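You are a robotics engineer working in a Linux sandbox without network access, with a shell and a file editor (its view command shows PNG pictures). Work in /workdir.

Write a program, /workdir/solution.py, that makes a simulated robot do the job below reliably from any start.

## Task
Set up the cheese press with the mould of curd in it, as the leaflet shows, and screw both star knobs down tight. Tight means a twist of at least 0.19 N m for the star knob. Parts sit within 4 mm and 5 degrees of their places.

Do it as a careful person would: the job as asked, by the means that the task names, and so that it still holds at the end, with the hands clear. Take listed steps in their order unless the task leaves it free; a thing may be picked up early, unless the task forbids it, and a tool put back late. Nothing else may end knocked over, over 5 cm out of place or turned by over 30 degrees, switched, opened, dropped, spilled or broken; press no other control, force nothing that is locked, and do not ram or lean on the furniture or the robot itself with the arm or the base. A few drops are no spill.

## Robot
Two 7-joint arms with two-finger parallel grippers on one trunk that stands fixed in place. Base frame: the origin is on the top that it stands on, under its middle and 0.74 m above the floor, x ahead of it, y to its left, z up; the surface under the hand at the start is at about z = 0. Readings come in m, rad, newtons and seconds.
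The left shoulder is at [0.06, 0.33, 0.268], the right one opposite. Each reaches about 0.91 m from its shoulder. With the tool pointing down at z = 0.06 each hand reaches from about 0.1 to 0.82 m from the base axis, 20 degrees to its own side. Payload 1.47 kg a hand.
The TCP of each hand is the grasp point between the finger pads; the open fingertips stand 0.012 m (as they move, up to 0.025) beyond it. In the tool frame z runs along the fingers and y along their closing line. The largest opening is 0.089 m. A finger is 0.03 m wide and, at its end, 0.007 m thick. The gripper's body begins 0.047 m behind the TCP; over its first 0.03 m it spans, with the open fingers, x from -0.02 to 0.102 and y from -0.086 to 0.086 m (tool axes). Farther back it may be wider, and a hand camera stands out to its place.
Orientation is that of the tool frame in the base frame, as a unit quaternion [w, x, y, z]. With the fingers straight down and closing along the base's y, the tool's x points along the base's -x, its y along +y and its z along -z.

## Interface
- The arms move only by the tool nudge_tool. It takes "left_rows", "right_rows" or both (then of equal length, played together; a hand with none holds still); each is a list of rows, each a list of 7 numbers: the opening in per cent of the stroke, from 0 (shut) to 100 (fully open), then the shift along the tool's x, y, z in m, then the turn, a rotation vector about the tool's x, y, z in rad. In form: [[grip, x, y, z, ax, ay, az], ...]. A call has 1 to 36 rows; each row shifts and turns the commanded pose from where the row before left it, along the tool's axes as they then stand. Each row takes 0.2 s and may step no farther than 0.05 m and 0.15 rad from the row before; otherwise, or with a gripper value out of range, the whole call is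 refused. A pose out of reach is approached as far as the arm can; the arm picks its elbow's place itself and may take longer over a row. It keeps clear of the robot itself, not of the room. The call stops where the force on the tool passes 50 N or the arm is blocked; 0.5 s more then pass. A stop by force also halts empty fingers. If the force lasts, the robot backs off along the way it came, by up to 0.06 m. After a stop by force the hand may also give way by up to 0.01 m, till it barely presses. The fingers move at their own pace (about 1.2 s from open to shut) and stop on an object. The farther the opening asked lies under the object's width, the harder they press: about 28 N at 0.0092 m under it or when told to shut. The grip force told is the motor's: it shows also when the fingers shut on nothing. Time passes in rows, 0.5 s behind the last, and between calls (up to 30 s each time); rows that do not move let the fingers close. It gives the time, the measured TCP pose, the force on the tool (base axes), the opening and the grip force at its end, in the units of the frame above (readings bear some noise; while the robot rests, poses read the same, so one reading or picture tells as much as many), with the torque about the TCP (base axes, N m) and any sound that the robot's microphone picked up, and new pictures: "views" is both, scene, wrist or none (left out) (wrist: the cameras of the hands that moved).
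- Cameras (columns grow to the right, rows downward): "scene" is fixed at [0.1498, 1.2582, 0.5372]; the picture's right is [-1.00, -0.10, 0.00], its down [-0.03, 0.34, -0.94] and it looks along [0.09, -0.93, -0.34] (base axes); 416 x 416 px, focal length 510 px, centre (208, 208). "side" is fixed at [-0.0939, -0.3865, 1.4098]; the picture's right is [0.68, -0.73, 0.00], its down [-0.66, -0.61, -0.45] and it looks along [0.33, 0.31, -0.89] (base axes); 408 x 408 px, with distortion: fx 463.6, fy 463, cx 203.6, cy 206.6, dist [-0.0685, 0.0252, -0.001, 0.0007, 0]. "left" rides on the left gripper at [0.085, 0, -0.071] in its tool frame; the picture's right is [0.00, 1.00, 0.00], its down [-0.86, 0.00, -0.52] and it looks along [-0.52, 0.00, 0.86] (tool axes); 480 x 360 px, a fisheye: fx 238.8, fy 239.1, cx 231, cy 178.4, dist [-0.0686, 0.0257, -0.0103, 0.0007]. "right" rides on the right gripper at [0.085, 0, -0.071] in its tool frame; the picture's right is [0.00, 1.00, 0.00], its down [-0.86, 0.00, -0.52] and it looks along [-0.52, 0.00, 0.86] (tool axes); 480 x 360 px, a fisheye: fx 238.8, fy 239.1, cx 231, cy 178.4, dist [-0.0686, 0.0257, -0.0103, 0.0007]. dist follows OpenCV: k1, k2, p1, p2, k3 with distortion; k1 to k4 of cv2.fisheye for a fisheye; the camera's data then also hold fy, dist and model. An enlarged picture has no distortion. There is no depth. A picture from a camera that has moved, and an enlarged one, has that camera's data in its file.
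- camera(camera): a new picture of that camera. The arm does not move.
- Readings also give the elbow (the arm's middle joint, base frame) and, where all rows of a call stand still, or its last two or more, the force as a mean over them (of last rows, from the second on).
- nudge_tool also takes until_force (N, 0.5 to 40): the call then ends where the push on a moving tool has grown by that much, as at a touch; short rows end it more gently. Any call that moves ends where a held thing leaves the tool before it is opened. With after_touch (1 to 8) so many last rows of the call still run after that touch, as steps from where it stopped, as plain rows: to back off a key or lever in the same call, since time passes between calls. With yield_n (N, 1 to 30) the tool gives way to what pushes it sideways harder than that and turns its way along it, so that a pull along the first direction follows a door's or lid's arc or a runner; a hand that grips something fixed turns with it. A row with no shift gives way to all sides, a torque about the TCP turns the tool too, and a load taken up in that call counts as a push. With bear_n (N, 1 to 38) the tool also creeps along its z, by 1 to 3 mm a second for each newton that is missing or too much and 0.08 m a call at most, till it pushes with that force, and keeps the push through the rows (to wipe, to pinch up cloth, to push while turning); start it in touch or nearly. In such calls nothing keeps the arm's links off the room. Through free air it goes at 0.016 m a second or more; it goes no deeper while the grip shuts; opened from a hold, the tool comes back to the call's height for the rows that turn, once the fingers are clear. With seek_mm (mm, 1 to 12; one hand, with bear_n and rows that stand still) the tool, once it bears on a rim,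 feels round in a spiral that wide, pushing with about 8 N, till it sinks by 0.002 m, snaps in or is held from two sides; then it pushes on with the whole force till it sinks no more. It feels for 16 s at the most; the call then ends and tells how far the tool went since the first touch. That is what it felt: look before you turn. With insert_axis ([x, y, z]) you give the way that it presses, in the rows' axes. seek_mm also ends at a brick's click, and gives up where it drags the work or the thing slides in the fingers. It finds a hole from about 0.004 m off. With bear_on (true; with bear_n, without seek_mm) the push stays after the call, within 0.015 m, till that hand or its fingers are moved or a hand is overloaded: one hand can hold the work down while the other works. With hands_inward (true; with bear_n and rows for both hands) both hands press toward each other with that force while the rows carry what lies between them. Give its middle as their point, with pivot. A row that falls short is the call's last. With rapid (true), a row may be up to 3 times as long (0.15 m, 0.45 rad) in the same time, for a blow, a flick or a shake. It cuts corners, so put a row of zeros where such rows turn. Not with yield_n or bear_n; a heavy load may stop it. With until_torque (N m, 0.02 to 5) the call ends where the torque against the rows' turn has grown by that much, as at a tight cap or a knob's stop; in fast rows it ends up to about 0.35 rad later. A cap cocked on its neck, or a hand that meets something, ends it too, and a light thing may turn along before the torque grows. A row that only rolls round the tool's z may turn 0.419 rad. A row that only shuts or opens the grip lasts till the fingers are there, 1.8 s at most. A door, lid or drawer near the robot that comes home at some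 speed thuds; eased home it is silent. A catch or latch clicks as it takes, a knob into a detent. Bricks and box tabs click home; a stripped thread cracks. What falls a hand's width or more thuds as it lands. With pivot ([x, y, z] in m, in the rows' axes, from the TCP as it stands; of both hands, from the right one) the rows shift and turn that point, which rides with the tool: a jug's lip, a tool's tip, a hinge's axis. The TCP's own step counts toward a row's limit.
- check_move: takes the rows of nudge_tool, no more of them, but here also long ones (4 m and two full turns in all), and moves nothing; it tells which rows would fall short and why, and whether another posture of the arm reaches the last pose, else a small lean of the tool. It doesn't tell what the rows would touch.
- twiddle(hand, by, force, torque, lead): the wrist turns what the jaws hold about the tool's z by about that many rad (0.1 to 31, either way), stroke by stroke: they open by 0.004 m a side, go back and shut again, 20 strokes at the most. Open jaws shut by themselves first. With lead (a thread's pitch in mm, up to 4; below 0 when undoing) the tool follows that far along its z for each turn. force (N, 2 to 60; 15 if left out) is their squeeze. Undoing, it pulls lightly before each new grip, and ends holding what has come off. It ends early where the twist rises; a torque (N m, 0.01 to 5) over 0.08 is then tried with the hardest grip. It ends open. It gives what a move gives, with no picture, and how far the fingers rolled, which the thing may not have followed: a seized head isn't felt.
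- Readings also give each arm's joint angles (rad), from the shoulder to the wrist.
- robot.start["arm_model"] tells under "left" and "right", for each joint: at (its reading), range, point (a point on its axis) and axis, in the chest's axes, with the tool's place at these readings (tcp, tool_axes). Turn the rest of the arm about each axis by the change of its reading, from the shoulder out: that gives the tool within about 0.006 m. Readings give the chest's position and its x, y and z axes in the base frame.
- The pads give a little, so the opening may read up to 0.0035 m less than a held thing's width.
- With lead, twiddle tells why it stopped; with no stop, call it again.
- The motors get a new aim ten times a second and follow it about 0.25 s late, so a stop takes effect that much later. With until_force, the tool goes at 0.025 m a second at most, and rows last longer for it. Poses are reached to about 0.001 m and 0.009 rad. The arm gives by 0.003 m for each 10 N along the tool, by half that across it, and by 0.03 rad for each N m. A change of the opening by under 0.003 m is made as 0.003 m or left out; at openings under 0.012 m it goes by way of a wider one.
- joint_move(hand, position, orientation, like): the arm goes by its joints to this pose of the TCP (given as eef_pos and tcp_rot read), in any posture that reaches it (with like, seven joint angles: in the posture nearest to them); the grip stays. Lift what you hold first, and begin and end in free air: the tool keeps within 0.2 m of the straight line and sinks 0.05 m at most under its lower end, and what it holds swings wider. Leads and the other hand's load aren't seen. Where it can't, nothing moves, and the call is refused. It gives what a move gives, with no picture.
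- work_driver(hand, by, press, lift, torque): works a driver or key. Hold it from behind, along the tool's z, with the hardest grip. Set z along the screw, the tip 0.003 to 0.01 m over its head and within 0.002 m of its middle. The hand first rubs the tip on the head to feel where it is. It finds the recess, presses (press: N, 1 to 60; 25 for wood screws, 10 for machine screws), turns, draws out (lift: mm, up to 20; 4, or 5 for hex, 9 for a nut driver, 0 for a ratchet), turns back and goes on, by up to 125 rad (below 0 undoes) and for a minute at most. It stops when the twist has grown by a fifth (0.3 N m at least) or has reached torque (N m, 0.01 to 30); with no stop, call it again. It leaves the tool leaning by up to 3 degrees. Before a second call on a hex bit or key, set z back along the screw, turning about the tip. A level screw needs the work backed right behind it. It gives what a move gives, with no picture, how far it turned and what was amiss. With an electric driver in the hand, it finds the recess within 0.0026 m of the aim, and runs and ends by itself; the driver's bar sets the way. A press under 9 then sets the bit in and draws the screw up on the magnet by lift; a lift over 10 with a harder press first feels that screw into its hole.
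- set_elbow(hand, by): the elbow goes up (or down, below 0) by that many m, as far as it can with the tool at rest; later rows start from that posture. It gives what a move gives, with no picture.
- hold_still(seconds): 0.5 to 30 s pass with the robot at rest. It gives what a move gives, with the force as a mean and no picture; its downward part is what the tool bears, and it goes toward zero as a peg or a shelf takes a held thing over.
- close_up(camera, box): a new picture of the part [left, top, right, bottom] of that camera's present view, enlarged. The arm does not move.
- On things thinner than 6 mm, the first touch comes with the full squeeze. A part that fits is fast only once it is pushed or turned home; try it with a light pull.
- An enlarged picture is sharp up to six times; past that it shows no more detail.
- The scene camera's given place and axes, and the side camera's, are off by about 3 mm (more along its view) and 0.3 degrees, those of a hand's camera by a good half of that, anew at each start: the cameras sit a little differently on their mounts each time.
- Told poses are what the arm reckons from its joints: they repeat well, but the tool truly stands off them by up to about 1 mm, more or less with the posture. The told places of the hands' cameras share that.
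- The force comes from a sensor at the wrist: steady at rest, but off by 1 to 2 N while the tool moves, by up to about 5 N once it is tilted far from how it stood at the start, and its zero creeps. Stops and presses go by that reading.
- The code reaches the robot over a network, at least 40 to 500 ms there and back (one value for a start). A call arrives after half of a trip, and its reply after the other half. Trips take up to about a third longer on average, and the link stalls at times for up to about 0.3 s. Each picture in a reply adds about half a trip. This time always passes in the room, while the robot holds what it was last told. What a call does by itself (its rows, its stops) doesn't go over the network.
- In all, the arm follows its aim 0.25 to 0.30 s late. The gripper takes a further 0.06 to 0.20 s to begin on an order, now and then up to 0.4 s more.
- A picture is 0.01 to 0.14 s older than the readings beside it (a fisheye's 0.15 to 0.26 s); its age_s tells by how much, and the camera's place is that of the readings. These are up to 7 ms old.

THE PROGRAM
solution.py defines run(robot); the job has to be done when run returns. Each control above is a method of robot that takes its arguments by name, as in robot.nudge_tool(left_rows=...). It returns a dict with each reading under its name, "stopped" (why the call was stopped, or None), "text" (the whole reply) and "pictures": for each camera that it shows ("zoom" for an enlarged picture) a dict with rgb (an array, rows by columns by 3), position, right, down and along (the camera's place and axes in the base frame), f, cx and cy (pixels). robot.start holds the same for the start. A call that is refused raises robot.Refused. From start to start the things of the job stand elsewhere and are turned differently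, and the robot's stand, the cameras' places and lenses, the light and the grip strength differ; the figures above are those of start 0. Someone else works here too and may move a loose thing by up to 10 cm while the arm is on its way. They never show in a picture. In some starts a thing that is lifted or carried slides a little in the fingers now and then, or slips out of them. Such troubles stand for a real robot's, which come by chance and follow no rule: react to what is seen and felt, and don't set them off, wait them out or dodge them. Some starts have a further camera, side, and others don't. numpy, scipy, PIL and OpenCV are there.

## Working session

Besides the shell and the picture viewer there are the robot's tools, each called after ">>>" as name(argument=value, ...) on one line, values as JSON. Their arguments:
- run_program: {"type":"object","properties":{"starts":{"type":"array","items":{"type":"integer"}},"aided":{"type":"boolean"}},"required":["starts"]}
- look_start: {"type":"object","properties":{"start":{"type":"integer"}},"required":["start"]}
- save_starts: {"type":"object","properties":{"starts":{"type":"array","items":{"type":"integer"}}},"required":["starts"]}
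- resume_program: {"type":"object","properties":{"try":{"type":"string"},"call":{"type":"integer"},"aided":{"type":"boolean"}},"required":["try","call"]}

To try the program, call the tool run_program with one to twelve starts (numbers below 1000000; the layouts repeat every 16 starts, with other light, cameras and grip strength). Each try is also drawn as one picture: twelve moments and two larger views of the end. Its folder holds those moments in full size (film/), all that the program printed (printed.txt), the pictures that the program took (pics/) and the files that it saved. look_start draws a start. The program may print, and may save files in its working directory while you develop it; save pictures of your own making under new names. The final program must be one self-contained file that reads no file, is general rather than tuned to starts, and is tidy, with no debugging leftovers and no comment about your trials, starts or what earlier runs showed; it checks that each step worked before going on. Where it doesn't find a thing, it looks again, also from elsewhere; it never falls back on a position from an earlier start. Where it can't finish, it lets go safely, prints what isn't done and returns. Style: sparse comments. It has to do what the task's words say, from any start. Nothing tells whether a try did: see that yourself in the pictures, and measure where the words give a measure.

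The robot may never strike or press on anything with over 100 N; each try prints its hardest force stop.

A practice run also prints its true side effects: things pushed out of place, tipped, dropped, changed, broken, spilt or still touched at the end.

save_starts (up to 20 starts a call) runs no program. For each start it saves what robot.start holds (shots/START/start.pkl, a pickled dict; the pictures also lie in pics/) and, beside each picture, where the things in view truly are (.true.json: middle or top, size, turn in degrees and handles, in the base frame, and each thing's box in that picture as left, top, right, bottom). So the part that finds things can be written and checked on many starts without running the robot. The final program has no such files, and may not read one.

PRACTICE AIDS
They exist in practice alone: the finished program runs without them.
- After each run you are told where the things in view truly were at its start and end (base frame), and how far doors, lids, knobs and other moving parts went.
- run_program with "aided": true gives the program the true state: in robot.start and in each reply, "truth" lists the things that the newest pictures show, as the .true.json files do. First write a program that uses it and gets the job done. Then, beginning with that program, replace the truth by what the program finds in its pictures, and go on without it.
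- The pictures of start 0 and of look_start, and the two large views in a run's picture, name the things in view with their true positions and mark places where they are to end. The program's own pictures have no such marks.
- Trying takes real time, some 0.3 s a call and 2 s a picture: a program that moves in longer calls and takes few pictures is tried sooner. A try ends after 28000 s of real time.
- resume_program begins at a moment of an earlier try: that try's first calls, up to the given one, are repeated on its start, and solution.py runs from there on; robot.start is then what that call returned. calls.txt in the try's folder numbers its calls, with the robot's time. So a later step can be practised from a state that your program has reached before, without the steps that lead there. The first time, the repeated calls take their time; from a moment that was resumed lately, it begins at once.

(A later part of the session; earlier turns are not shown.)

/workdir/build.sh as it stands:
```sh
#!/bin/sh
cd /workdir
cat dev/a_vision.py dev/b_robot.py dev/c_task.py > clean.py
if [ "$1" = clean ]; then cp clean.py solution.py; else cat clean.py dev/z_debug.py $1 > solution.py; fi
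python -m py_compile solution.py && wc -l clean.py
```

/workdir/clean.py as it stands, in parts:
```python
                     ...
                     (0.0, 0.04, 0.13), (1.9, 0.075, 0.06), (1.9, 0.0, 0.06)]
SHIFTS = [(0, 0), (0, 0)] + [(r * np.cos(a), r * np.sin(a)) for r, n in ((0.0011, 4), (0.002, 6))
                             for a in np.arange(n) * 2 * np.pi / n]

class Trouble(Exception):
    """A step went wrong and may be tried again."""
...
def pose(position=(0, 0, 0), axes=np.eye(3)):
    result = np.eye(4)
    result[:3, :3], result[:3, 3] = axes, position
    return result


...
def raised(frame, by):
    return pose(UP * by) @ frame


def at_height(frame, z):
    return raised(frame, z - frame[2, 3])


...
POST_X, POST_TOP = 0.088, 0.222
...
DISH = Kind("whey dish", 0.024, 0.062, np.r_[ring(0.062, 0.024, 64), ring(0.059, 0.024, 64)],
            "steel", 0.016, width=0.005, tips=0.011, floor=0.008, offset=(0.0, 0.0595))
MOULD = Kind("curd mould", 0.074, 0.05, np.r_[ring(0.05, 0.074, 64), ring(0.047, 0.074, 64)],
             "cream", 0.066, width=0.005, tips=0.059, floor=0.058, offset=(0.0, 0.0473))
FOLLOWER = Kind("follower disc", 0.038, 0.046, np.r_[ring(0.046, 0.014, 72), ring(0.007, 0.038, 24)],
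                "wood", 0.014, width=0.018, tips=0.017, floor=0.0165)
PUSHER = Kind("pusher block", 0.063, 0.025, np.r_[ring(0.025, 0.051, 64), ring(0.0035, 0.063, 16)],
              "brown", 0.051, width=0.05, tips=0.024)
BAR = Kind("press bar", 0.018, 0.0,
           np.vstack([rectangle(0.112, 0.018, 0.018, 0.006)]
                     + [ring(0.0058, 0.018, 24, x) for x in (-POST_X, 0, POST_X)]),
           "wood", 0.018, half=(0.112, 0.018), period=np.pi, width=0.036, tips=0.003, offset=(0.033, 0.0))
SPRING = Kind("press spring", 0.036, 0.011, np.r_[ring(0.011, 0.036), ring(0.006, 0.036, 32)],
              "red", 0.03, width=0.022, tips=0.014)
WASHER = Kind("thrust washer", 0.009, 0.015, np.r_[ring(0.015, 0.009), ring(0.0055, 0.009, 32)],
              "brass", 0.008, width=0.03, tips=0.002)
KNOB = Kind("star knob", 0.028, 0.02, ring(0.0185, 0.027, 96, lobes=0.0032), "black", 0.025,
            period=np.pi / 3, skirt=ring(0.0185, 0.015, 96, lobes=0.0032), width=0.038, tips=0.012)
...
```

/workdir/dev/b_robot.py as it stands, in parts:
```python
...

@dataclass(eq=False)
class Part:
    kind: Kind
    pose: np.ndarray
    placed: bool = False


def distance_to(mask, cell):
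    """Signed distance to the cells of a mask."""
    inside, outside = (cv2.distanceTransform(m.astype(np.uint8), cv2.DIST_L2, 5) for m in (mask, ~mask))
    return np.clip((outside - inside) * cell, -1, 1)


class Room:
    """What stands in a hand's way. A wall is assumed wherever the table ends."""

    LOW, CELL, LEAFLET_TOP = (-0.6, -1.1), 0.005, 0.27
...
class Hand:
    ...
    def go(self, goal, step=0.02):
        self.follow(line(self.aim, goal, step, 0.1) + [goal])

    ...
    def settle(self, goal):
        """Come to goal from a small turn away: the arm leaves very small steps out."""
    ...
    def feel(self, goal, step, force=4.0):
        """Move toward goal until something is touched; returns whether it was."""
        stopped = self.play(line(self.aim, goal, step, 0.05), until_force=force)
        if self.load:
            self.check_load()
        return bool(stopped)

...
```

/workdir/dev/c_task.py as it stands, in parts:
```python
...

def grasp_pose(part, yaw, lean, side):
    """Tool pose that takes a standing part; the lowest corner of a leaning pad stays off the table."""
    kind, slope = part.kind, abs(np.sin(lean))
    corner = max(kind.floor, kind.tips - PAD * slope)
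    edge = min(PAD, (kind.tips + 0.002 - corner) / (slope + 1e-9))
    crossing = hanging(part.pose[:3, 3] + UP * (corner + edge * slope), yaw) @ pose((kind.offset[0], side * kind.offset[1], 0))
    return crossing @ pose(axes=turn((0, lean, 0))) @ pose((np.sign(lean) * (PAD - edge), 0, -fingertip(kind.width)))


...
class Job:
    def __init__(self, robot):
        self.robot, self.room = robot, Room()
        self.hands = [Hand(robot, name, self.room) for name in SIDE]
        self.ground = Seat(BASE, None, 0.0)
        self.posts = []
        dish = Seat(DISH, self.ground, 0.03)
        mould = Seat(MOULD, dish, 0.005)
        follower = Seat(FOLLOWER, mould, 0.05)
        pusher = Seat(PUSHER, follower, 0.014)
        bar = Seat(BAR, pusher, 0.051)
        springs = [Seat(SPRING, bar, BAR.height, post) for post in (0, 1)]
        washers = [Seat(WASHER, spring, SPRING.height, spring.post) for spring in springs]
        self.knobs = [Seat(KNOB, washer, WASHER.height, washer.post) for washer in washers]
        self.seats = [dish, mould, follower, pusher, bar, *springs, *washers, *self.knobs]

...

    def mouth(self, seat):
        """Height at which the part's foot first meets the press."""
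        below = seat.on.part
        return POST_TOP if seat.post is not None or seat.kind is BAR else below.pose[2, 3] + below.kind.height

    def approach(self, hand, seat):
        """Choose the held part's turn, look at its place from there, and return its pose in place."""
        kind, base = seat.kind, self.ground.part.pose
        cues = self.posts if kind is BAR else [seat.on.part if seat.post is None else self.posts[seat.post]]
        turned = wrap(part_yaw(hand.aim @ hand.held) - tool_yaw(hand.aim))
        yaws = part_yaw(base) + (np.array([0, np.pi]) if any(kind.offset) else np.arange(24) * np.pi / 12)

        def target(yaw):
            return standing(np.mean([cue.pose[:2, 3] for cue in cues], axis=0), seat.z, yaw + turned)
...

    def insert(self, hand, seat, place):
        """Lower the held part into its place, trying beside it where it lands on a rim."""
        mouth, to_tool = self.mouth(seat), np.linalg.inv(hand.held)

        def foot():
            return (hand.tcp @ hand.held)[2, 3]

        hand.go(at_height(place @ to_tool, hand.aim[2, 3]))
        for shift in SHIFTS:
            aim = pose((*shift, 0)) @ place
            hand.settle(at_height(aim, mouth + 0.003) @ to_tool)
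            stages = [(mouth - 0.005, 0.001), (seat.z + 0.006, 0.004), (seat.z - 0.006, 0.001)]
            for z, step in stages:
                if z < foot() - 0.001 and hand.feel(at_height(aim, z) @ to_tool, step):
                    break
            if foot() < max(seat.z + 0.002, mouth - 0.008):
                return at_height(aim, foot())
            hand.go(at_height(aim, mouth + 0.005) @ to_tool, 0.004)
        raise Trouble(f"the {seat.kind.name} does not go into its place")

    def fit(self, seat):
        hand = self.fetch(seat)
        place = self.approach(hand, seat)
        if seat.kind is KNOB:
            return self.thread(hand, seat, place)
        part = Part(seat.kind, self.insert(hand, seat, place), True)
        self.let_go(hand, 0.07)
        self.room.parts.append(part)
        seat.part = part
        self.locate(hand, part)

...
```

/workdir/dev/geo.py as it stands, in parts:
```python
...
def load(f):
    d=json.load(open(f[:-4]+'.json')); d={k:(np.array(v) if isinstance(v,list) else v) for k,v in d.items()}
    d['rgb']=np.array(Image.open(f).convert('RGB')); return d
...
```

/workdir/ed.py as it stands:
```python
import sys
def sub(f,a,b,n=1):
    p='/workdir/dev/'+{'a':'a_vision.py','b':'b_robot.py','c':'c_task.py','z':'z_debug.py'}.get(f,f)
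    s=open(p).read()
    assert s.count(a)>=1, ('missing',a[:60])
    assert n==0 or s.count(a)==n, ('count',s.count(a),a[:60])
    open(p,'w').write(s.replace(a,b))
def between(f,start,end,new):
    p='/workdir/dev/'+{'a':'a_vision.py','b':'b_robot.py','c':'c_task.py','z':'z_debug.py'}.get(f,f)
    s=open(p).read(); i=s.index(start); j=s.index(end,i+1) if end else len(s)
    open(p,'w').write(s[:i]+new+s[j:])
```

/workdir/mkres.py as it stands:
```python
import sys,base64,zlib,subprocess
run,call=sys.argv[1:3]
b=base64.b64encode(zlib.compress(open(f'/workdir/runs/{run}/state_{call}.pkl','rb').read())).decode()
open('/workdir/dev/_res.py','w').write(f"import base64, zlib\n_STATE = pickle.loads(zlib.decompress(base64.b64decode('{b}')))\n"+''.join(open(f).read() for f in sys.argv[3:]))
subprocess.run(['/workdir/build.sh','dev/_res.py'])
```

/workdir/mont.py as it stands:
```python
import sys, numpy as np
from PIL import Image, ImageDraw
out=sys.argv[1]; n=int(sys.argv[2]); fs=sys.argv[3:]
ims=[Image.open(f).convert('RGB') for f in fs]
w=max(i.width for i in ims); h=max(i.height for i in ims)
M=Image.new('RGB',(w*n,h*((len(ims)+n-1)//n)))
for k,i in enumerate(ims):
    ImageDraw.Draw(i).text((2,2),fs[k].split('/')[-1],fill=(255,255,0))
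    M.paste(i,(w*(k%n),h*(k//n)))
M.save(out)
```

```bash
cd /workdir && ls runs/015_start3 | head -30; grep -n "" runs/015_start3/log.txt | sed -n '/FITTED pusher/,$p' | cut -c1-220
```

```text
calls.txt
film
film.png
log.txt
matches.pkl
ov_001.jpg
ov_002.jpg
ov_003.jpg
ov_004.jpg
ov_005.jpg
ov_006.jpg
ov_007.jpg
ov_008.jpg
ov_009.jpg
ov_010.jpg
ov_011.jpg
ov_012.jpg
ov_013.jpg
ov_014.jpg
ov_015.jpg
ov_016.jpg
ov_017.jpg
ov_018.jpg
ov_019.jpg
ov_020.jpg
ov_021.jpg
ov_022.jpg
ov_023.jpg
ov_024.jpg
ov_025.jpg
149:[294 497s] === FITTED pusher block [ 405.19 -115.21   98.55   77.23    0.  ] rel base [ 1.0431 -1.985  98.5526]
150:[298 502s] match 55 press bar 1.00 [227.2  -99.96   0.    89.95   0.  ] d [ 0.32 -0.16  0.  ]
151:[299 505s] settle err [ 0.1 -0.2  0. ] rot [0. 2. 1.] F [-0.3  0.2  0.3] w 0.054 gf 0.1
152:[300 507s] feel False foot [227.   -67.6   27.7   90.     0.16] err [-0.2 -0.6  0.4] rot [0. 3. 1.] F [-0.4  0.2  0.3] w 0.054 gf 0.1
153:[301 509s] fingers 0.024 err [-0.2 -0.5  0.6] rot [1. 1. 1.] F [-0.7  0.7  0.5] w 0.0361 gf 28.4
154:[303 514s] TOOK right press bar lean 0 cost 1.5 held [-32.5002  -0.      27.8537] q [ 0.384 -0.459  0.648  2.737  0.377  0.817 -0.857]
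155:[306 519s] match 56 post 0.88 [ 493.01 -129.7     0.    171.62    0.  ] d [0.45 0.55 0.  ]
156:[309 523s] match 57 post 0.97 [ 319.15 -104.6     0.    171.62    0.  ] d [ 0.52 -0.77  0.  ]
157:[310 523s] match 58 press bar 0.85 [ 218.89 -144.34  249.68   -8.24    0.45] d [-0.01  0.15  0.25]
158:[310 523s] match 59 press bar 0.85 [ 218.9  -144.35  249.67   -8.24    0.49] d [0.01 0.15 0.26]
159:[310 523s] held [-32.507    0.1496  28.1056] axis [-0.0041 -0.0014 -1.    ] err [ 0.1  0.1 -0.2] rot [-2. -6. -1.] F [-0.3  0.1 -0.8] w 0.0361 gf 28.3
160:[312 529s] settle err [0.  0.  0.1] rot [ 0. -1. -1.] F [-0.3  0.  -0.8] w 0.0361 gf 28.3
161:[313 531s] feel False foot [ 405.97 -117.25  216.96   -8.29    0.11] err [-0.2 -0.2  0. ] rot [ 0. -2. -1.] F [-0.3  0.  -0.7] w 0.0361 gf 28.5
162:[314 535s] feel False foot [ 406.27 -116.55  156.06   -8.29    0.11] err [0.1 0.5 0.6] rot [ 0. -2. -1.] F [-0.4  0.  -0.8] w 0.0361 gf 27.6
163:[315 538s] feel True foot [ 406.37 -116.55  149.66   -8.29    0.11] err [0.2 0.5 0.2] rot [ 0. -2. -1.] F [-0.4 -0.1  0.5] w 0.0361 gf 27.7
164:[316 540s] fingers 0.044 err [0.2 0.5 0.2] rot [ 0. -2. -1.] F [-0.3  0.   0.1] w 0.0445 gf 0.0
165:[318 543s] match 60 press bar 0.79 [ 406.1  -116.12  149.66   -8.36    0.  ] d [0.02 1.03 0.  ]
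166:[318 543s] === FITTED press bar [ 406.1  -116.12  149.66   -8.36    0.  ] rel base [  0.0142  -1.2125 149.6639]
167:[322 548s] match 61 press spring 1.00 [270.37 111.54   0.     0.     0.  ] d [ 0.17 -0.6   0.  ]
168:[325 553s] settle err [-0.   0.1 -0.1] rot [0. 0. 2.] F [-0.2  0.1  0. ] w 0.0403 gf 0.0
169:[326 556s] feel False foot [271.   112.1   39.1   60.1    0.11] err [0.6 0.6 0.1] rot [-2. -1.  2.] F [-0.3  0.   0.1] w 0.0403 gf 0.0
170:[327 558s] fingers 0.01 err [0.6 0.6 0.2] rot [-2. -1.  2.] F [-0.4 -0.1  0.3] w 0.0216 gf 28.1
171:[329 562s] TOOK right press spring lean 0 cost 0.0 held [-0.7548 -0.     39.2003] q [ 0.213  0.342  0.962  2.108 -0.372  0.867  0.346]
172:[332 566s] match 62 post 0.96 [ 493.32 -129.58    0.    171.62    0.  ] d [0.31 0.12 0.  ]
173:[333 566s] match 63 press spring 0.85 [ 434.95 -151.55  250.5   -38.24    0.09] d [0.01 0.21 0.2 ]
174:[333 566s] match 64 press spring 0.89 [ 434.64 -151.67  250.3   -38.24    0.26] d [-0.33  0.21  0.4 ]
175:[333 566s] held [-0.7497  0.2115 39.397 ] axis [-0.0008  0.0017 -1.    ] err [-0.8  0.2  0.5] rot [-4. -1.  1.] F [-0.3  0.1 -0.3] w 0.0216 gf 28.0
176:[337 574s] settle err [ 0.  0. -0.] rot [ 1. -0.  1.] F [-0.2  0.1 -0.2] w 0.0216 gf 27.5
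177:[338 576s] feel False foot [ 493.48 -129.08  216.7   -38.2     0.11] err [ 0.2  0.4 -0.3] rot [ 2. -0.  1.] F [-0.2  0.2  0. ] w 0.0216 gf 27.9
178:[339 578s] feel True foot [ 492.92 -129.57  191.31  -38.2     0.09] err [-0.3  0.  -0.1] rot [-0.  2.  1.] F [-0.4 -0.1  0.9] w 0.0216 gf 27.5
179:[340 580s] fingers 0.03 err [-0.3  0.  -0.1] rot [-0.  2.  1.] F [-0.2  0.   0.2] w 0.0308 gf 0.0
180:[342 583s] match 65 press spring 0.97 [ 492.41 -128.63  191.31  -38.28    0.  ] d [-0.92  0.95  0.  ]
181:[342 583s] === FITTED press spring [ 492.41 -128.63  191.31  -38.28    0.  ] rel base [-87.1961  -1.117  191.3052]
182:[345 591s] unwind right [-1.424 -0.93   0.07   2.426  0.052  1.644  1.494]
183:[349 596s] match 66 press spring 1.00 [292.68 323.47   0.     0.     0.  ] d [2.28 1.64 0.  ]
184:[351 600s] settle err [ 0.1 -0.1 -0.1] rot [ 1.  2. -0.] F [-0.2  0.   0.3] w 0.0395 gf 0.1
185:[352 602s] feel False foot [293.1  323.2   39.8   -0.11   0.16] err [ 0.4 -0.3  0.8] rot [-2. -2. -2.] F [0.  0.4 0.6] w 0.0395 gf 0.0
186:[353 604s] fingers 0.01 err [ 0.1 -0.2  0.6] rot [-4. -2. -0.] F [-0.2  0.3  0.6] w 0.0221 gf 27.3
187:[355 609s] TOOK left press spring lean 0 cost 0.0 held [-0.1988 -0.     39.5987] q [-0.435 -0.831  0.531  2.967  0.468  0.984 -0.332]
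188:[358 614s] match 67 post 0.90 [ 318.69 -104.34    0.    171.62    0.  ] d [-0.46  0.26  0.  ]
189:[359 614s] match 68 press spring 0.91 [282.27 -56.23 249.97 -53.01   0.32] d [0.56 0.54 0.29]
190:[359 614s] match 69 press spring 0.89 [282.61 -56.67 250.32 -53.01   0.09] d [ 1.11  0.53 -0.05]
191:[359 614s] held [ 0.3639  0.5393 39.8922] axis [ 0.007  0.004 -1.   ] err [ 0.  -0.2  0.2] rot [-4.  0.  2.] F [0.2 0.1 0.3] w 0.0221 gf 28.1
192:[361 618s] settle err [ 0.  -0.1 -0.2] rot [-1. -0.  1.] F [0.1 0.1 0.3] w 0.0221 gf 27.5
193:[362 620s] feel False foot [ 319.06 -104.51  216.82  -53.08    0.11] err [ 0.3 -0.1 -0.2] rot [-2. -1.  2.] F [-0.2 -0.3  0.2] w 0.0221 gf 28.0
194:[363 623s] feel False foot [ 318.99 -104.77  173.91  -53.23    0.08] err [ 0.3 -0.4  0.2] rot [-1.  1. -1.] F [ 0.  -0.1  0. ] w 0.0221 gf 27.9
195:[364 627s] feel True foot [ 319.36 -105.01  164.52  -53.08    0.11] err [ 0.6 -0.6  0.1] rot [-2. -1.  2.] F [-0.2  0.2  0.9] w 0.0221 gf 28.4
196:[365 629s] fingers 0.03 err [ 0.6 -0.6  0.1] rot [-2. -1.  2.] F [-0.3  0.1  0.6] w 0.03 gf 0.2
197:[367 632s] match 70 press spring 0.68 [ 318.37 -103.3   164.52  -53.18    0.  ] d [-0.31  1.04  0.  ]
198:[367 632s] === FITTED press spring [ 318.37 -103.3   164.52  -53.18    0.  ] rel base [ 88.6723  -1.4208 164.5155]
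199:[370 641s] unwind left [-1.433 -0.93   0.072  2.426  0.059  1.644  1.482]
200:[374 648s] match 71 thrust washer 1.00 [ 557.76 -264.88    0.      0.      0.  ] d [ 0.15 -0.03  0.  ]
201:[378 655s] settle err [-0.1 -0.2  0.1] rot [-1.  1.  2.] F [-0.4 -0.2  0.1] w 0.0476 gf 0.2
202:[379 657s] feel False foot [ 558.1  -264.4    26.      0.23    0.16] err [ 0.3  0.5 -0.7] rot [-2.  2.  4.] F [-0.3  0.1  0.1] w 0.0476 gf 0.1
203:[380 659s] fingers 0.018 err [ 0.3  0.6 -0.5] rot [-2.  0.  6.] F [-0.3  0.2  0.2] w 0.0283 gf 28.0
204:[382 664s] TOOK right thrust washer lean 0 cost 0.0 held [-0.3403 -0.     26.2011] q [-0.429  0.288  0.592  2.065 -0.215  0.848  0.279]
205:[385 667s] match 72 post 0.74 [ 493.32 -129.82    0.    171.62    0.  ] d [-0.01 -0.24  0.  ]
206:[386 667s] match 73 thrust washer 0.82 [ 436.39 -151.94  249.78   21.29    0.16] d [0.41 0.23 0.26]
207:[386 667s] match 74 thrust washer 0.82 [ 436.9  -151.67  250.32   21.3     0.64] d [ 0.98  0.17 -0.28]
208:[386 667s] held [ 0.0696  0.2313 26.4618] axis [-0.0022  0.002  -1.    ] err [-0.4 -0.   0.1] rot [-1. -4. -2.] F [-0.6 -0.1 -0.5] w 0.0283 gf 27.7
209:[388 671s] settle err [0.2 0.1 1. ] rot [ 1. -2.  1.] F [-0.9 -1.1  3.4] w 0.0283 gf 27.4
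210:[389 673s] feel True foot [ 493.86 -129.54  227.14   21.56    0.1 ] err [0.2 0.2 1.1] rot [ 0. -0.  1.] F [-0.5 -0.1 -0.5] w 0.0283 gf 27.4
211:[390 674s] fingers 0.038 err [0.2 0.1 1. ] rot [ 0. -0.  1.] F [-0.5 -0.1  0. ] w 0.0381 gf 0.1
212:[392 677s] match 75 thrust washer 0.15 [ 498.14 -128.33  227.14   21.47    0.  ] d [4.82 1.49 0.  ]
213:[392 677s] TROUBLE the thrust washer is not seen in its place
214:Traceback (most recent call last):
215:  File "solution.py", line 1150, in run
216:    try: job.run()
217:         ~~~~~~~^^
218:  File "solution.py", line 1063, in run
219:    self.fit(seat)
220:    ~~~~~~~~^^^^^^
221:  File "solution.py", line 1107, in f
222:    r = g(self, *a, **k); after(self, r, *a, **k); return r
223:  File "solution.py", line 1107, in f
224:    r = g(self, *a, **k); after(self, r, *a, **k); return r
225:  File "solution.py", line 1045, in fit
226:    self.locate(hand, part)
227:    ~~~~~~~~~~~^^^^^^^^^^^^
228:  File "solution.py", line 821, in locate
229:    raise Trouble(f"the {part.kind.name} is not seen in its place")
230:<run_path>.Trouble: the thrust washer is not seen in its place
231:[392 677s] end
```

```bash
cd /workdir && python - <<'E'
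import json
d=json.load(open('shots/3/pics/000_scene.true.json')) if __import__('os').path.exists('shots/3/pics/000_scene.true.json') else None
print(json.dumps(d)[:3000])
E
ls shots/3 shots/3/pics
```

```text
{"time_s": 0.0, "things": [{"name": "press base", "centre": [0.407, -0.117, 0.111], "size": [0.24, 0.164, 0.222], "yaw": 172.0, "tilt": 0, "foot_top_z": [0.0, 0.222], "box": [80, 123, 192, 240]}, {"name": "whey dish", "centre": [0.4, 0.185, 0.012], "size": [0.124, 0.124, 0.024], "yaw": 132.0, "tilt": 0, "foot_top_z": [0.0, 0.024], "box": [150, 255, 220, 305]}, {"name": "curd mould", "centre": [0.387, -0.448, 0.037], "size": [0.1, 0.1, 0.074], "yaw": -104.0, "tilt": 0, "foot_top_z": [0.0, 0.074], "box": [91, 145, 127, 179]}, {"name": "follower disc", "centre": [0.147, 0.103, 0.019], "size": [0.092, 0.092, 0.038], "yaw": -4.0, "tilt": 0, "foot_top_z": [0.0, 0.038], "box": [257, 220, 300, 247]}, {"name": "pusher block", "centre": [0.19, -0.429, 0.032], "size": [0.05, 0.05, 0.063], "yaw": 33.0, "tilt": 0, "foot_top_z": [0.0, 0.063], "box": [165, 147, 181, 169]}, {"name": "press bar", "centre": [0.228, -0.1, 0.009], "size": [0.224, 0.036, 0.018], "yaw": -90.0, "tilt": 0, "foot_top_z": [0.0, 0.018], "box": [183, 185, 234, 228]}, {"name": "press spring", "centre": [0.294, 0.323, 0.018], "size": [0.022, 0.022, 0.036], "yaw": 47.0, "tilt": 0, "foot_top_z": [0.0, 0.036], "box": [272, 291, 287, 317]}, {"name": "thrust washer", "centre": [0.244, -0.344, 0.005], "size": [0.03, 0.029, 0.009], "yaw": -33.0, "tilt": 0, "foot_top_z": [0.0, 0.009]}, {"name": "press spring", "centre": [0.271, 0.112, 0.018], "size": [0.022, 0.022, 0.036], "yaw": -84.0, "tilt": 0, "foot_top_z": [0.0, 0.036], "box": [225, 232, 236, 253]}, {"name": "thrust washer", "centre": [0.558, -0.265, 0.005], "size":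 [0.03, 0.029, 0.009], "yaw": 0.0, "tilt": 0, "foot_top_z": [0.0, 0.009], "box": [53, 200, 66, 208]}, {"name": "star knob", "centre": [0.171, -0.177, 0.014], "size": [0.043, 0.037, 0.028], "yaw": 5.0, "tilt": 0, "foot_top_z": [0.0, 0.028], "box": [206, 181, 221, 195]}, {"name": "star knob", "centre": [0.285, -0.27, 0.014], "size": [0.043, 0.037, 0.028], "yaw": 149.0, "tilt": 0, "foot_top_z": [0.0, 0.028], "box": [154, 176, 168, 188]}, {"name": "leaflet", "centre": [0.633, 0.225, 0.133], "size": [0.42, 0.193, 0.265], "yaw": -83.0, "tilt": 0, "foot_top_z": [0.0, 0.265], "box": [0, 178, 176, 416]}]}
shots/3:
pics
start.pkl

shots/3/pics:
000_left.json
000_left.png
000_left.true.json
000_right.json
000_right.png
000_right.true.json
000_scene.json
000_scene.png
000_scene.true.json
000_side.json
000_side.png
000_side.true.json
```

```bash
cd /workdir && python - <<'E'
from ed import *
between('c','@dataclass(eq=False)\nclass Seat','def grasp_pose','''@dataclass(eq=False)
class Seat:
    """A part's place: its foot at height z, on the part of the seat named by on."""
    kind: Kind
    on: "Seat"
    z: float
    post: int = None       # the post that it goes over, if on just one
    part: Part = None

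    @property
    def mouth(self):
        """Height at which the part's foot first meets the press."""
        return POST_TOP if self.post is not None or self.kind is BAR else self.on.z + self.on.kind.height


''')
between('c','        dish = Seat(DISH','        self.seats =','''        dish = Seat(DISH, self.ground, 0.03)
        mould = Seat(MOULD, dish, 0.0345)
        follower = Seat(FOLLOWER, mould, 0.0845)
        pusher = Seat(PUSHER, follower, 0.0985)
        bar = Seat(BAR, pusher, 0.15)
        springs = [Seat(SPRING, bar, 0.168, post) for post in (0, 1)]
        washers = [Seat(WASHER, spring, 0.204, spring.post) for spring in springs]
        self.knobs = [Seat(KNOB, washer, 0.213, washer.post) for washer in washers]
''')
between('c','    def mouth(self, seat)','    def approach','')
between('c','    def insert(self','    def fit(self','''    def insert(self, hand, seat, place):
        """Lower the held part into its place; where it catches on a rim, lift it and try beside that spot."""
        to_tool = np.linalg.inv(hand.held)
        hand.go(at_height(place @ to_tool, hand.aim[2, 3]))
        hand.settle(at_height(place, seat.mouth + 0.003) @ to_tool)
        aim, rim = place, np.inf
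        while True:
            hand.feel(raised(aim, -0.001) @ to_tool, 0.001)
            foot = (hand.tcp @ hand.held)[2, 3]
            if foot < seat.z + 0.002:
                return aim
            if foot < rim - 0.003:
                rim, others = foot, [pose((*shift, 0)) @ aim for shift in SHIFTS]
            if not others:
                raise Trouble(f"the {seat.kind.name} does not go into its place")
            hand.go(raised(hand.aim, 0.005), 0.003)
            aim = others.pop(0)
            hand.go(at_height(aim, foot + 0.002) @ to_tool)

''')
sub('a','SHIFTS = [(0, 0), (0, 0)] + [(r * np.cos(a), r * np.sin(a)) for r, n in ((0.0011, 4), (0.002, 6))\n                             for a in np.arange(n) * 2 * np.pi / n]',
 'SHIFTS = [(r * np.cos(a), r * np.sin(a)) for r, n in ((0.0, 1), (0.001, 4), (0.002, 6))\n          for a in np.arange(n) * 2 * np.pi / n]')
E
python - <<'E'
import json,glob
for n in range(0,48):
    d=json.load(open(f'/workdir/shots/{n}/pics/000_scene.true.json'))
    print(n,sorted({(t['name'][:7],tuple(t['foot_top_z'])) for t in d['things'] if t['name'] in('press base','curd mould')}),end='; ')
E
ls /workdir/runs/015_start3/state*; cd /workdir; python mkres.py 015_start3 318
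```

```text
0 [('curd mo', (0.0, 0.074)), ('press b', (0.0, 0.222))]; 1 [('curd mo', (0.0, 0.074)), ('press b', (0.0, 0.222))]; 2 [('curd mo', (0.0, 0.074)), ('press b', (0.0, 0.222))]; 3 [('curd mo', (0.0, 0.074)), ('press b', (0.0, 0.222))]; 4 [('curd mo', (0.0, 0.074)), ('press b', (0.0, 0.222))]; 5 [('curd mo', (0.0, 0.074)), ('press b', (0.0, 0.222))]; 6 [('curd mo', (0.0, 0.074)), ('press b', (0.0, 0.222))]; 7 [('curd mo', (0.0, 0.074)), ('press b', (0.0, 0.222))]; 8 [('curd mo', (0.0, 0.074)), ('press b', (0.0, 0.222))]; 9 [('curd mo', (0.0, 0.074)), ('press b', (0.0, 0.222))]; 10 [('curd mo', (0.0, 0.074)), ('press b', (0.0, 0.222))]; 11 [('curd mo', (0.0, 0.074)), ('press b', (0.0, 0.222))]; 12 [('curd mo', (0.0, 0.074)), ('press b', (0.0, 0.222))]; 13 [('curd mo', (0.0, 0.074)), ('press b', (0.0, 0.222))]; 14 [('curd mo', (0.0, 0.074)), ('press b', (0.0, 0.222))]; 15 [('curd mo', (0.0, 0.074)), ('press b', (0.0, 0.222))]; 16 [('curd mo', (0.0, 0.074)), ('press b', (0.0, 0.222))]; 17 [('curd mo', (0.0, 0.074)), ('press b', (0.0, 0.222))]; 18 [('curd mo', (0.0, 0.074)), ('press b', (0.0, 0.222))]; 19 [('curd mo', (0.0, 0.074)), ('press b', (0.0, 0.222))]; 20 [('curd mo', (0.0, 0.074)), ('press b', (0.0, 0.222))]; 21 [('curd mo', (0.0, 0.074)), ('press b', (0.0, 0.222))]; 22 [('curd mo', (0.0, 0.074)), ('press b', (0.0, 0.222))]; 23 [('curd mo', (0.0, 0.074)), ('press b', (0.0, 0.222))]; 24 [('curd mo', (0.0, 0.074)), ('press b', (0.0, 0.222))]; 25 [('curd mo', (0.0, 0.074)), ('press b', (0.0, 0.222))]; 26 [('curd mo', (0.0, 0.074)), ('press b', (0.0, 0.222))]; 27 [('curd mo', (0.0, 0.074)), ('press b', (0.0, 0.222))]; 28 [('curd mo', (0.0, 0.074)), ('press b', (0.0, 0.222))]; 29 [('curd mo', (0.0, 0.074)), ('press b', (0.0, 0.222))]; 30 [('curd mo', (0.0, 0.074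)), ('press b', (0.0, 0.222))]; 31 [('curd mo', (0.0, 0.074)), ('press b', (0.0, 0.222))]; 32 [('curd mo', (0.0, 0.074)), ('press b', (0.0, 0.222))]; 33 [('curd mo', (0.0, 0.074)), ('press b', (0.0, 0.222))]; 34 [('curd mo', (0.0, 0.074)), ('press b', (0.0, 0.222))]; 35 [('curd mo', (0.0, 0.074)), ('press b', (0.0, 0.222))]; 36 [('curd mo', (0.0, 0.074)), ('press b', (0.0, 0.222))]; 37 [('curd mo', (0.0, 0.074)), ('press b', (0.0, 0.222))]; 38 [('curd mo', (0.0, 0.074)), ('press b', (0.0, 0.222))]; 39 [('curd mo', (0.0, 0.074)), ('press b', (0.0, 0.222))]; 40 [('curd mo', (0.0, 0.074)), ('press b', (0.0, 0.222))]; 41 [('curd mo', (0.0, 0.074)), ('press b', (0.0, 0.222))]; 42 [('curd mo', (0.0, 0.074)), ('press b', (0.0, 0.222))]; 43 [('curd mo', (0.0, 0.074)), ('press b', (0.0, 0.222))]; 44 [('curd mo', (0.0, 0.074)), ('press b', (0.0, 0.222))]; 45 [('curd mo', (0.0, 0.074)), ('press b', (0.0, 0.222))]; 46 [('curd mo', (0.0, 0.074)), ('press b', (0.0, 0.222))]; 47 [('curd mo', (0.0, 0.074)), ('press b', (0.0, 0.222))]; /workdir/runs/015_start3/state_159.pkl
/workdir/runs/015_start3/state_171.pkl
/workdir/runs/015_start3/state_208.pkl
/workdir/runs/015_start3/state_220.pkl
/workdir/runs/015_start3/state_234.pkl
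/workdir/runs/015_start3/state_248.pkl
/workdir/runs/015_start3/state_279.pkl
/workdir/runs/015_start3/state_294.pkl
/workdir/runs/015_start3/state_303.pkl
/workdir/runs/015_start3/state_318.pkl
/workdir/runs/015_start3/state_329.pkl
/workdir/runs/015_start3/state_342.pkl
/workdir/runs/015_start3/state_355.pkl
/workdir/runs/015_start3/state_367.pkl
/workdir/runs/015_start3/state_382.pkl
/workdir/runs/015_start3/state_51.pkl
1062 clean.py
```

>>> resume_program(try="runs/015_start3", call=318)

```text
start 3: the program ran to its end; ended at 735 s after 161 calls; force stops 0; side effects: none; picture: runs/016_start3/film.png
truly, at the start (base frame, m): press base middle [0.407, -0.117, 0.111], turned 172.0 degrees; whey dish middle [0.4, 0.185, 0.012], turned 132.0 degrees; curd mould middle [0.387, -0.448, 0.037], turned -104.0 degrees; follower disc middle [0.147, 0.103, 0.019], turned -4.0 degrees; pusher block middle [0.19, -0.429, 0.032], turned 33.0 degrees; press bar middle [0.228, -0.1, 0.009], turned -90.0 degrees; press spring middle [0.294, 0.323, 0.018], turned 47.0 degrees; thrust washer middle [0.244, -0.344, 0.005], turned -33.0 degrees; press spring middle [0.271, 0.112, 0.018], turned -84.0 degrees; thrust washer middle [0.558, -0.265, 0.005], turned 0.0 degrees; star knob middle [0.171, -0.177, 0.014], turned 5.0 degrees; star knob middle [0.285, -0.27, 0.014], turned 149.0 degrees; leaflet middle [0.633, 0.225, 0.133], turned -83.0 degrees
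truly, at the end (base frame, m): press base middle [0.407, -0.117, 0.111], turned 172.0 degrees; whey dish middle [0.406, -0.117, 0.042], turned 173.0 degrees; curd mould middle [0.405, -0.117, 0.071], turned -80.0 degrees; follower disc middle [0.406, -0.116, 0.103], turned 18.0 degrees; pusher block middle [0.406, -0.115, 0.129], turned 114.0 degrees; press bar middle [0.406, -0.116, 0.159], turned 172.0 degrees; press spring middle [0.32, -0.105, 0.186], turned -6.0 degrees; thrust washer middle [0.244, -0.344, 0.005], turned -33.0 degrees; press spring middle [0.494, -0.13, 0.186], turned -122.0 degrees; thrust washer middle [0.493, -0.13, 0.208], turned 21.0 degrees; star knob middle [0.171, -0.177, 0.014], turned 5.0 degrees; star knob middle [0.285, -0.27, 0.014], turned 149.0 degrees
[479 712s] TROUBLE the thrust washer is out of reach
<run_path>.Trouble: the thrust washer is out of reach
```

```bash
cd /workdir && cut -c1-230 runs/016_start3/log.txt | awk 'NR<60 || /TROUBLE/' ; grep -c check: runs/016_start3/log.txt
```

```text
[325 550s] match 1 press spring 1.00 [269.87 111.51   0.     0.     0.  ] d [-0.34 -0.63  0.  ]
[326 552s] settle err [-0.1 -0.1  0. ] rot [-1. -2. -1.] F [-0.3  0.2  0.1] w 0.0403 gf 0.1
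[327 555s] feel False foot [270.2  111.4   38.1   59.9    0.23] err [ 0.3 -0.1 -0.9] rot [-3. -2. -2.] F [-0.1  0.   0.3] w 0.0403 gf 0.1
[328 557s] fingers 0.01 err [ 0.3 -0.  -0.7] rot [-2. -4. -2.] F [-0.3  0.1  0.5] w 0.0216 gf 27.5
[330 561s] TOOK right press spring lean 0 cost 0.0 held [-0.1485 -0.     38.2983] q [ 0.236  0.333  0.937  2.112 -0.36   0.862  0.342]
[333 565s] match 2 post 0.99 [ 493.13 -129.72    0.    171.62    0.  ] d [ 0.12 -0.03  0.  ]
[334 565s] match 3 press spring 0.88 [ 436.83 -151.32  250.48  -37.99    0.16] d [-0.29 -0.42 -0.11]
[334 565s] match 4 press spring 0.88 [ 436.57 -151.42  250.32  -37.99    0.18] d [-0.56 -0.42  0.06]
[334 565s] held [-0.4342 -0.4223 38.19  ] axis [-0.0026  0.0045 -1.    ] err [0.1 0.2 0.3] rot [-4.  1. -1.] F [-0.4  0.1 -0.2] w 0.0216 gf 28.4
[336 570s] settle err [ 0.2  0.2 -0. ] rot [ 2.  0. -0.] F [-0.2  0.2  0. ] w 0.0216 gf 28.0
[338 583s] feel False foot [ 493.29 -129.93  167.71  -38.11    0.05] err [ 0.2 -0.2  0.7] rot [ 1.  0. -1.] F [-0.1 -0.2  0.1] w 0.0216 gf 27.8
[339 585s] fingers 0.03 err [ 0.2 -0.2  0.7] rot [ 1.  0. -1.] F [-0.4 -0.1  0. ] w 0.0297 gf 0.0
[341 588s] match 5 press spring 0.72 [ 493.91 -129.47  168.    -38.08    0.  ] d [0.78 0.25 0.  ]
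[341 588s] === FITTED press spring [ 493.91 -129.47  168.    -38.08    0.  ] rel base [-88.8066  -0.4951 168.    ]
[344 596s] unwind right [-1.426 -0.929  0.068  2.426  0.058  1.642  1.489]
[348 600s] match 6 press spring 1.00 [292.69 323.53   0.     0.     0.  ] d [2.3 1.7 0. ]
[353 608s] settle err [-0.1 -0.1 -0.1] rot [ 0. -2. -1.] F [-0.1  0.   0.3] w 0.0395 gf 0.1
[354 611s] feel False foot [292.9  323.6   39.2   -0.11   0.23] err [0.2 0.1 0.2] rot [ 0. -4. -2.] F [0.  0.2 0.3] w 0.0395 gf 0.0
[355 613s] fingers 0.01 err [0.  0.1 0.1] rot [ 0. -4. -2.] F [ 0.1 -0.1  0.3] w 0.0221 gf 27.6
[357 617s] TOOK left press spring lean 0 cost 0.0 held [-0.1627 -0.     39.0997] q [-0.442 -0.836  0.538  2.967  0.473  0.986 -0.337]
[360 622s] match 7 post 0.88 [ 318.69 -104.35    0.    171.62    0.  ] d [-0.46  0.25  0.  ]
[361 622s] match 8 press spring 0.91 [283.   -56.81 250.26 -52.89   0.44] d [-0.29  0.16 -0.39]
[361 622s] match 9 press spring 0.91 [283.   -56.82 250.27 -52.89   0.45] d [-0.29  0.16 -0.4 ]
[361 622s] held [-0.4552  0.1601 38.7069] axis [ 0.0055 -0.     -1.    ] err [ 0.4 -0.3  0.3] rot [1. 2. 4.] F [ 0.  -0.1 -0.2] w 0.0221 gf 27.8
[364 628s] settle err [0.1 0.  0.1] rot [ 3. -1. -1.] F [ 0.  -0.1  0.1] w 0.0221 gf 28.0
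[365 636s] feel True foot [ 319.47 -104.33  191.89  -53.12    0.26] err [ 0.6 -0.2  0.2] rot [ 4. -1. -1.] F [-0.2  0.   0.7] w 0.0221 gf 27.7
[368 640s] feel True foot [ 318.57 -104.23  191.69  -53.12    0.26] err [-0.1  0.  -0.2] rot [ 4. -1. -1.] F [-0.2  0.2  0.8] w 0.0221 gf 27.8
[371 645s] feel True foot [ 319.37 -104.13  191.79  -53.12    0.26] err [-0.3  0.1 -0.1] rot [ 4. -1. -1.] F [-0.1  0.1  0.6] w 0.0221 gf 28.1
[374 654s] feel False foot [ 319.17 -103.23  167.39  -53.12    0.26] err [ 0.4 -0.1  0.4] rot [ 4. -1. -1.] F [-0.2  0.   1.1] w 0.0221 gf 28.1
[375 655s] fingers 0.03 err [ 0.4 -0.1  0.4] rot [ 4. -1. -1.] F [0.2 0.1 0.2] w 0.03 gf 0.0
[377 658s] match 10 press spring 0.70 [ 319.3  -104.44  168.    -53.07    0.  ] d [ 0.61 -1.09  0.  ]
[377 658s] === FITTED press spring [ 319.3  -104.44  168.    -53.07    0.  ] rel base [ 87.5867  -0.4244 168.    ]
[380 668s] unwind left [-1.435 -0.93   0.077  2.428  0.056  1.642  1.484]
[384 675s] match 11 thrust washer 1.00 [ 557.66 -264.67    0.      0.      0.  ] d [0.05 0.18 0.  ]
[385 678s] settle err [-0.1 -0.2 -0.4] rot [1. 1. 1.] F [-0.5 -0.2  0.1] w 0.0476 gf 0.0
[386 679s] feel False foot [ 556.9  -265.     26.8     0.11    0.16] err [-0.8 -0.3  0.1] rot [2. 2. 2.] F [-0.5  0.   0.1] w 0.0476 gf 0.1
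[387 681s] fingers 0.018 err [-0.6 -0.4  0.1] rot [2. 2. 2.] F [-0.5  0.   0.3] w 0.0283 gf 27.9
[389 686s] TOOK right thrust washer lean 0 cost 0.0 held [ 0.6183 -0.     26.7996] q [-0.447  0.288  0.609  2.065 -0.216  0.852  0.284]
[392 689s] match 12 post 0.93 [ 493.16 -129.85    0.    171.62    0.  ] d [ 0.03 -0.12  0.  ]
[393 689s] match 13 thrust washer 0.84 [ 437.5  -150.8   250.31   21.73    0.37] d [-0.21 -0.39 -0.36]
[393 689s] match 14 thrust washer 0.82 [ 437.78 -150.68  250.61   21.73    0.66] d [ 0.1  -0.39 -0.66]
[393 689s] held [ 0.4096 -0.3906 26.4417] axis [-0.0029 -0.002  -1.    ] err [-0.1  0.5  0.1] rot [-1. -4. -1.] F [-0.4  0.  -0.5] w 0.0283 gf 27.8
[395 694s] settle err [-0.1 -0.  -0.1] rot [ 2. -0. -1.] F [-0.4 -0.2 -0.4] w 0.0283 gf 29.0
[396 699s] feel False foot [ 492.67 -129.99  203.26   21.45    0.16] err [-0.5 -0.2  0.3] rot [ 3. -1. -4.] F [-0.3 -0.2  0.5] w 0.0283 gf 27.5
[397 701s] fingers 0.038 err [-0.4 -0.2  0.3] rot [ 3. -1. -4.] F [-0.4  0.   0. ] w 0.0381 gf 0.0
[399 703s] match 15 thrust washer 0.86 [ 492.62 -129.87  204.     21.7     0.  ] d [-0.55 -0.03  0.  ]
[399 703s] === FITTED thrust washer [ 492.62 -129.87  204.     21.7     0.  ] rel base [-87.5807   0.0874 204.    ]
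[402 712s] unwind right [-1.454 -0.932  0.086  2.428  0.066  1.642  1.471]
[403 712s] check: left hand would fall short: row 24, 25, 26, 27, 28, 29, 30 (row 24: the arm would meet the other arm; short by 0.037 m and 0.122 rad; another posture of the arm reaches the last pose)
[404 712s] check: left hand would fall short: row 22, 23, 24, 25, 26, 27, 28, 29, 30 (row 22: the arm would meet the other arm; short by 0.03 m and 0.105 rad; another posture of the arm reaches the last pose)
[405 712s] check: left hand would fall short: row 21, 22, 23, 24, 25, 26, 27, 28, 29, 30 (row 21: the arm would meet the other arm; short by 0.016 m and 0.052 rad; another posture of the arm reaches the last pose)
[406 712s] check: left hand would fall short: row 21, 22, 23, 24, 25, 26, 27, 28, 29, 30 (row 21: the arm would meet the other arm; short by 0.035 m and 0.105 rad; another posture of the arm reaches the last pose)
[407 712s] check: left hand would fall short: row 21, 22, 23, 24, 25, 26, 27, 28, 29, 30 (row 21: the arm would meet the other arm; short by 0.029 m and 0.087 rad; another posture of the arm reaches the last pose)
[408 712s] check: left hand would fall short: row 22, 23, 24, 25, 26, 27, 28, 29, 30 (row 22: the arm is stretched; short by 0.006 m and 0.017 rad; another posture of the arm reaches the last pose)
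[409 712s] check: left hand would fall short: row 22, 23, 24, 25, 26, 27, 28, 29, 30 (row 22: the arm is stretched; short by 0.028 m and 0.087 rad; another posture of the arm reaches the last pose)
[410 712s] check: left hand would fall short: row 24, 25, 26, 27, 28, 29, 30 (row 24: the arm would meet the other arm; short by 0.036 m and 0.14 rad; no clear posture reaches the last pose from here; it does with the tool turned 
[411 712s] check: left hand would fall short: row 22, 23, 24, 25, 26, 27, 28, 29, 30 (row 22: the arm would meet the other arm; short by 0.03 m and 0.105 rad; no clear posture reaches the last pose from here; it does with the tool
[412 712s] check: left hand would fall short: row 21, 22, 23, 24, 25, 26, 27, 28, 29, 30 (row 21: the arm would meet the other arm; short by 0.016 m and 0.052 rad; no clear posture reaches the last pose from here; it does with the
[413 712s] check: left hand would fall short: row 21, 22, 23, 24, 25, 26, 27, 28, 29, 30 (row 21: the arm would meet the other arm; short by 0.036 m and 0.14 rad; no clear posture reaches the last pose from here; it does with the 
[479 712s] TROUBLE the thrust washer is out of reach
77
```

```bash
cd /workdir && python mont.py m.png 4 runs/015_start3/ov_067.jpg runs/015_start3/ov_068.jpg runs/015_start3/ov_062.jpg runs/015_start3/ov_063.jpg runs/016_start3/ov_007.jpg runs/016_start3/ov_008.jpg runs/016_start3/ov_002.jpg runs/016_start3/ov_003.jpg; python -c "
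from PIL import Image; print(Image.open('/workdir/m.png').size)"
```

```text
(1920, 960)
```

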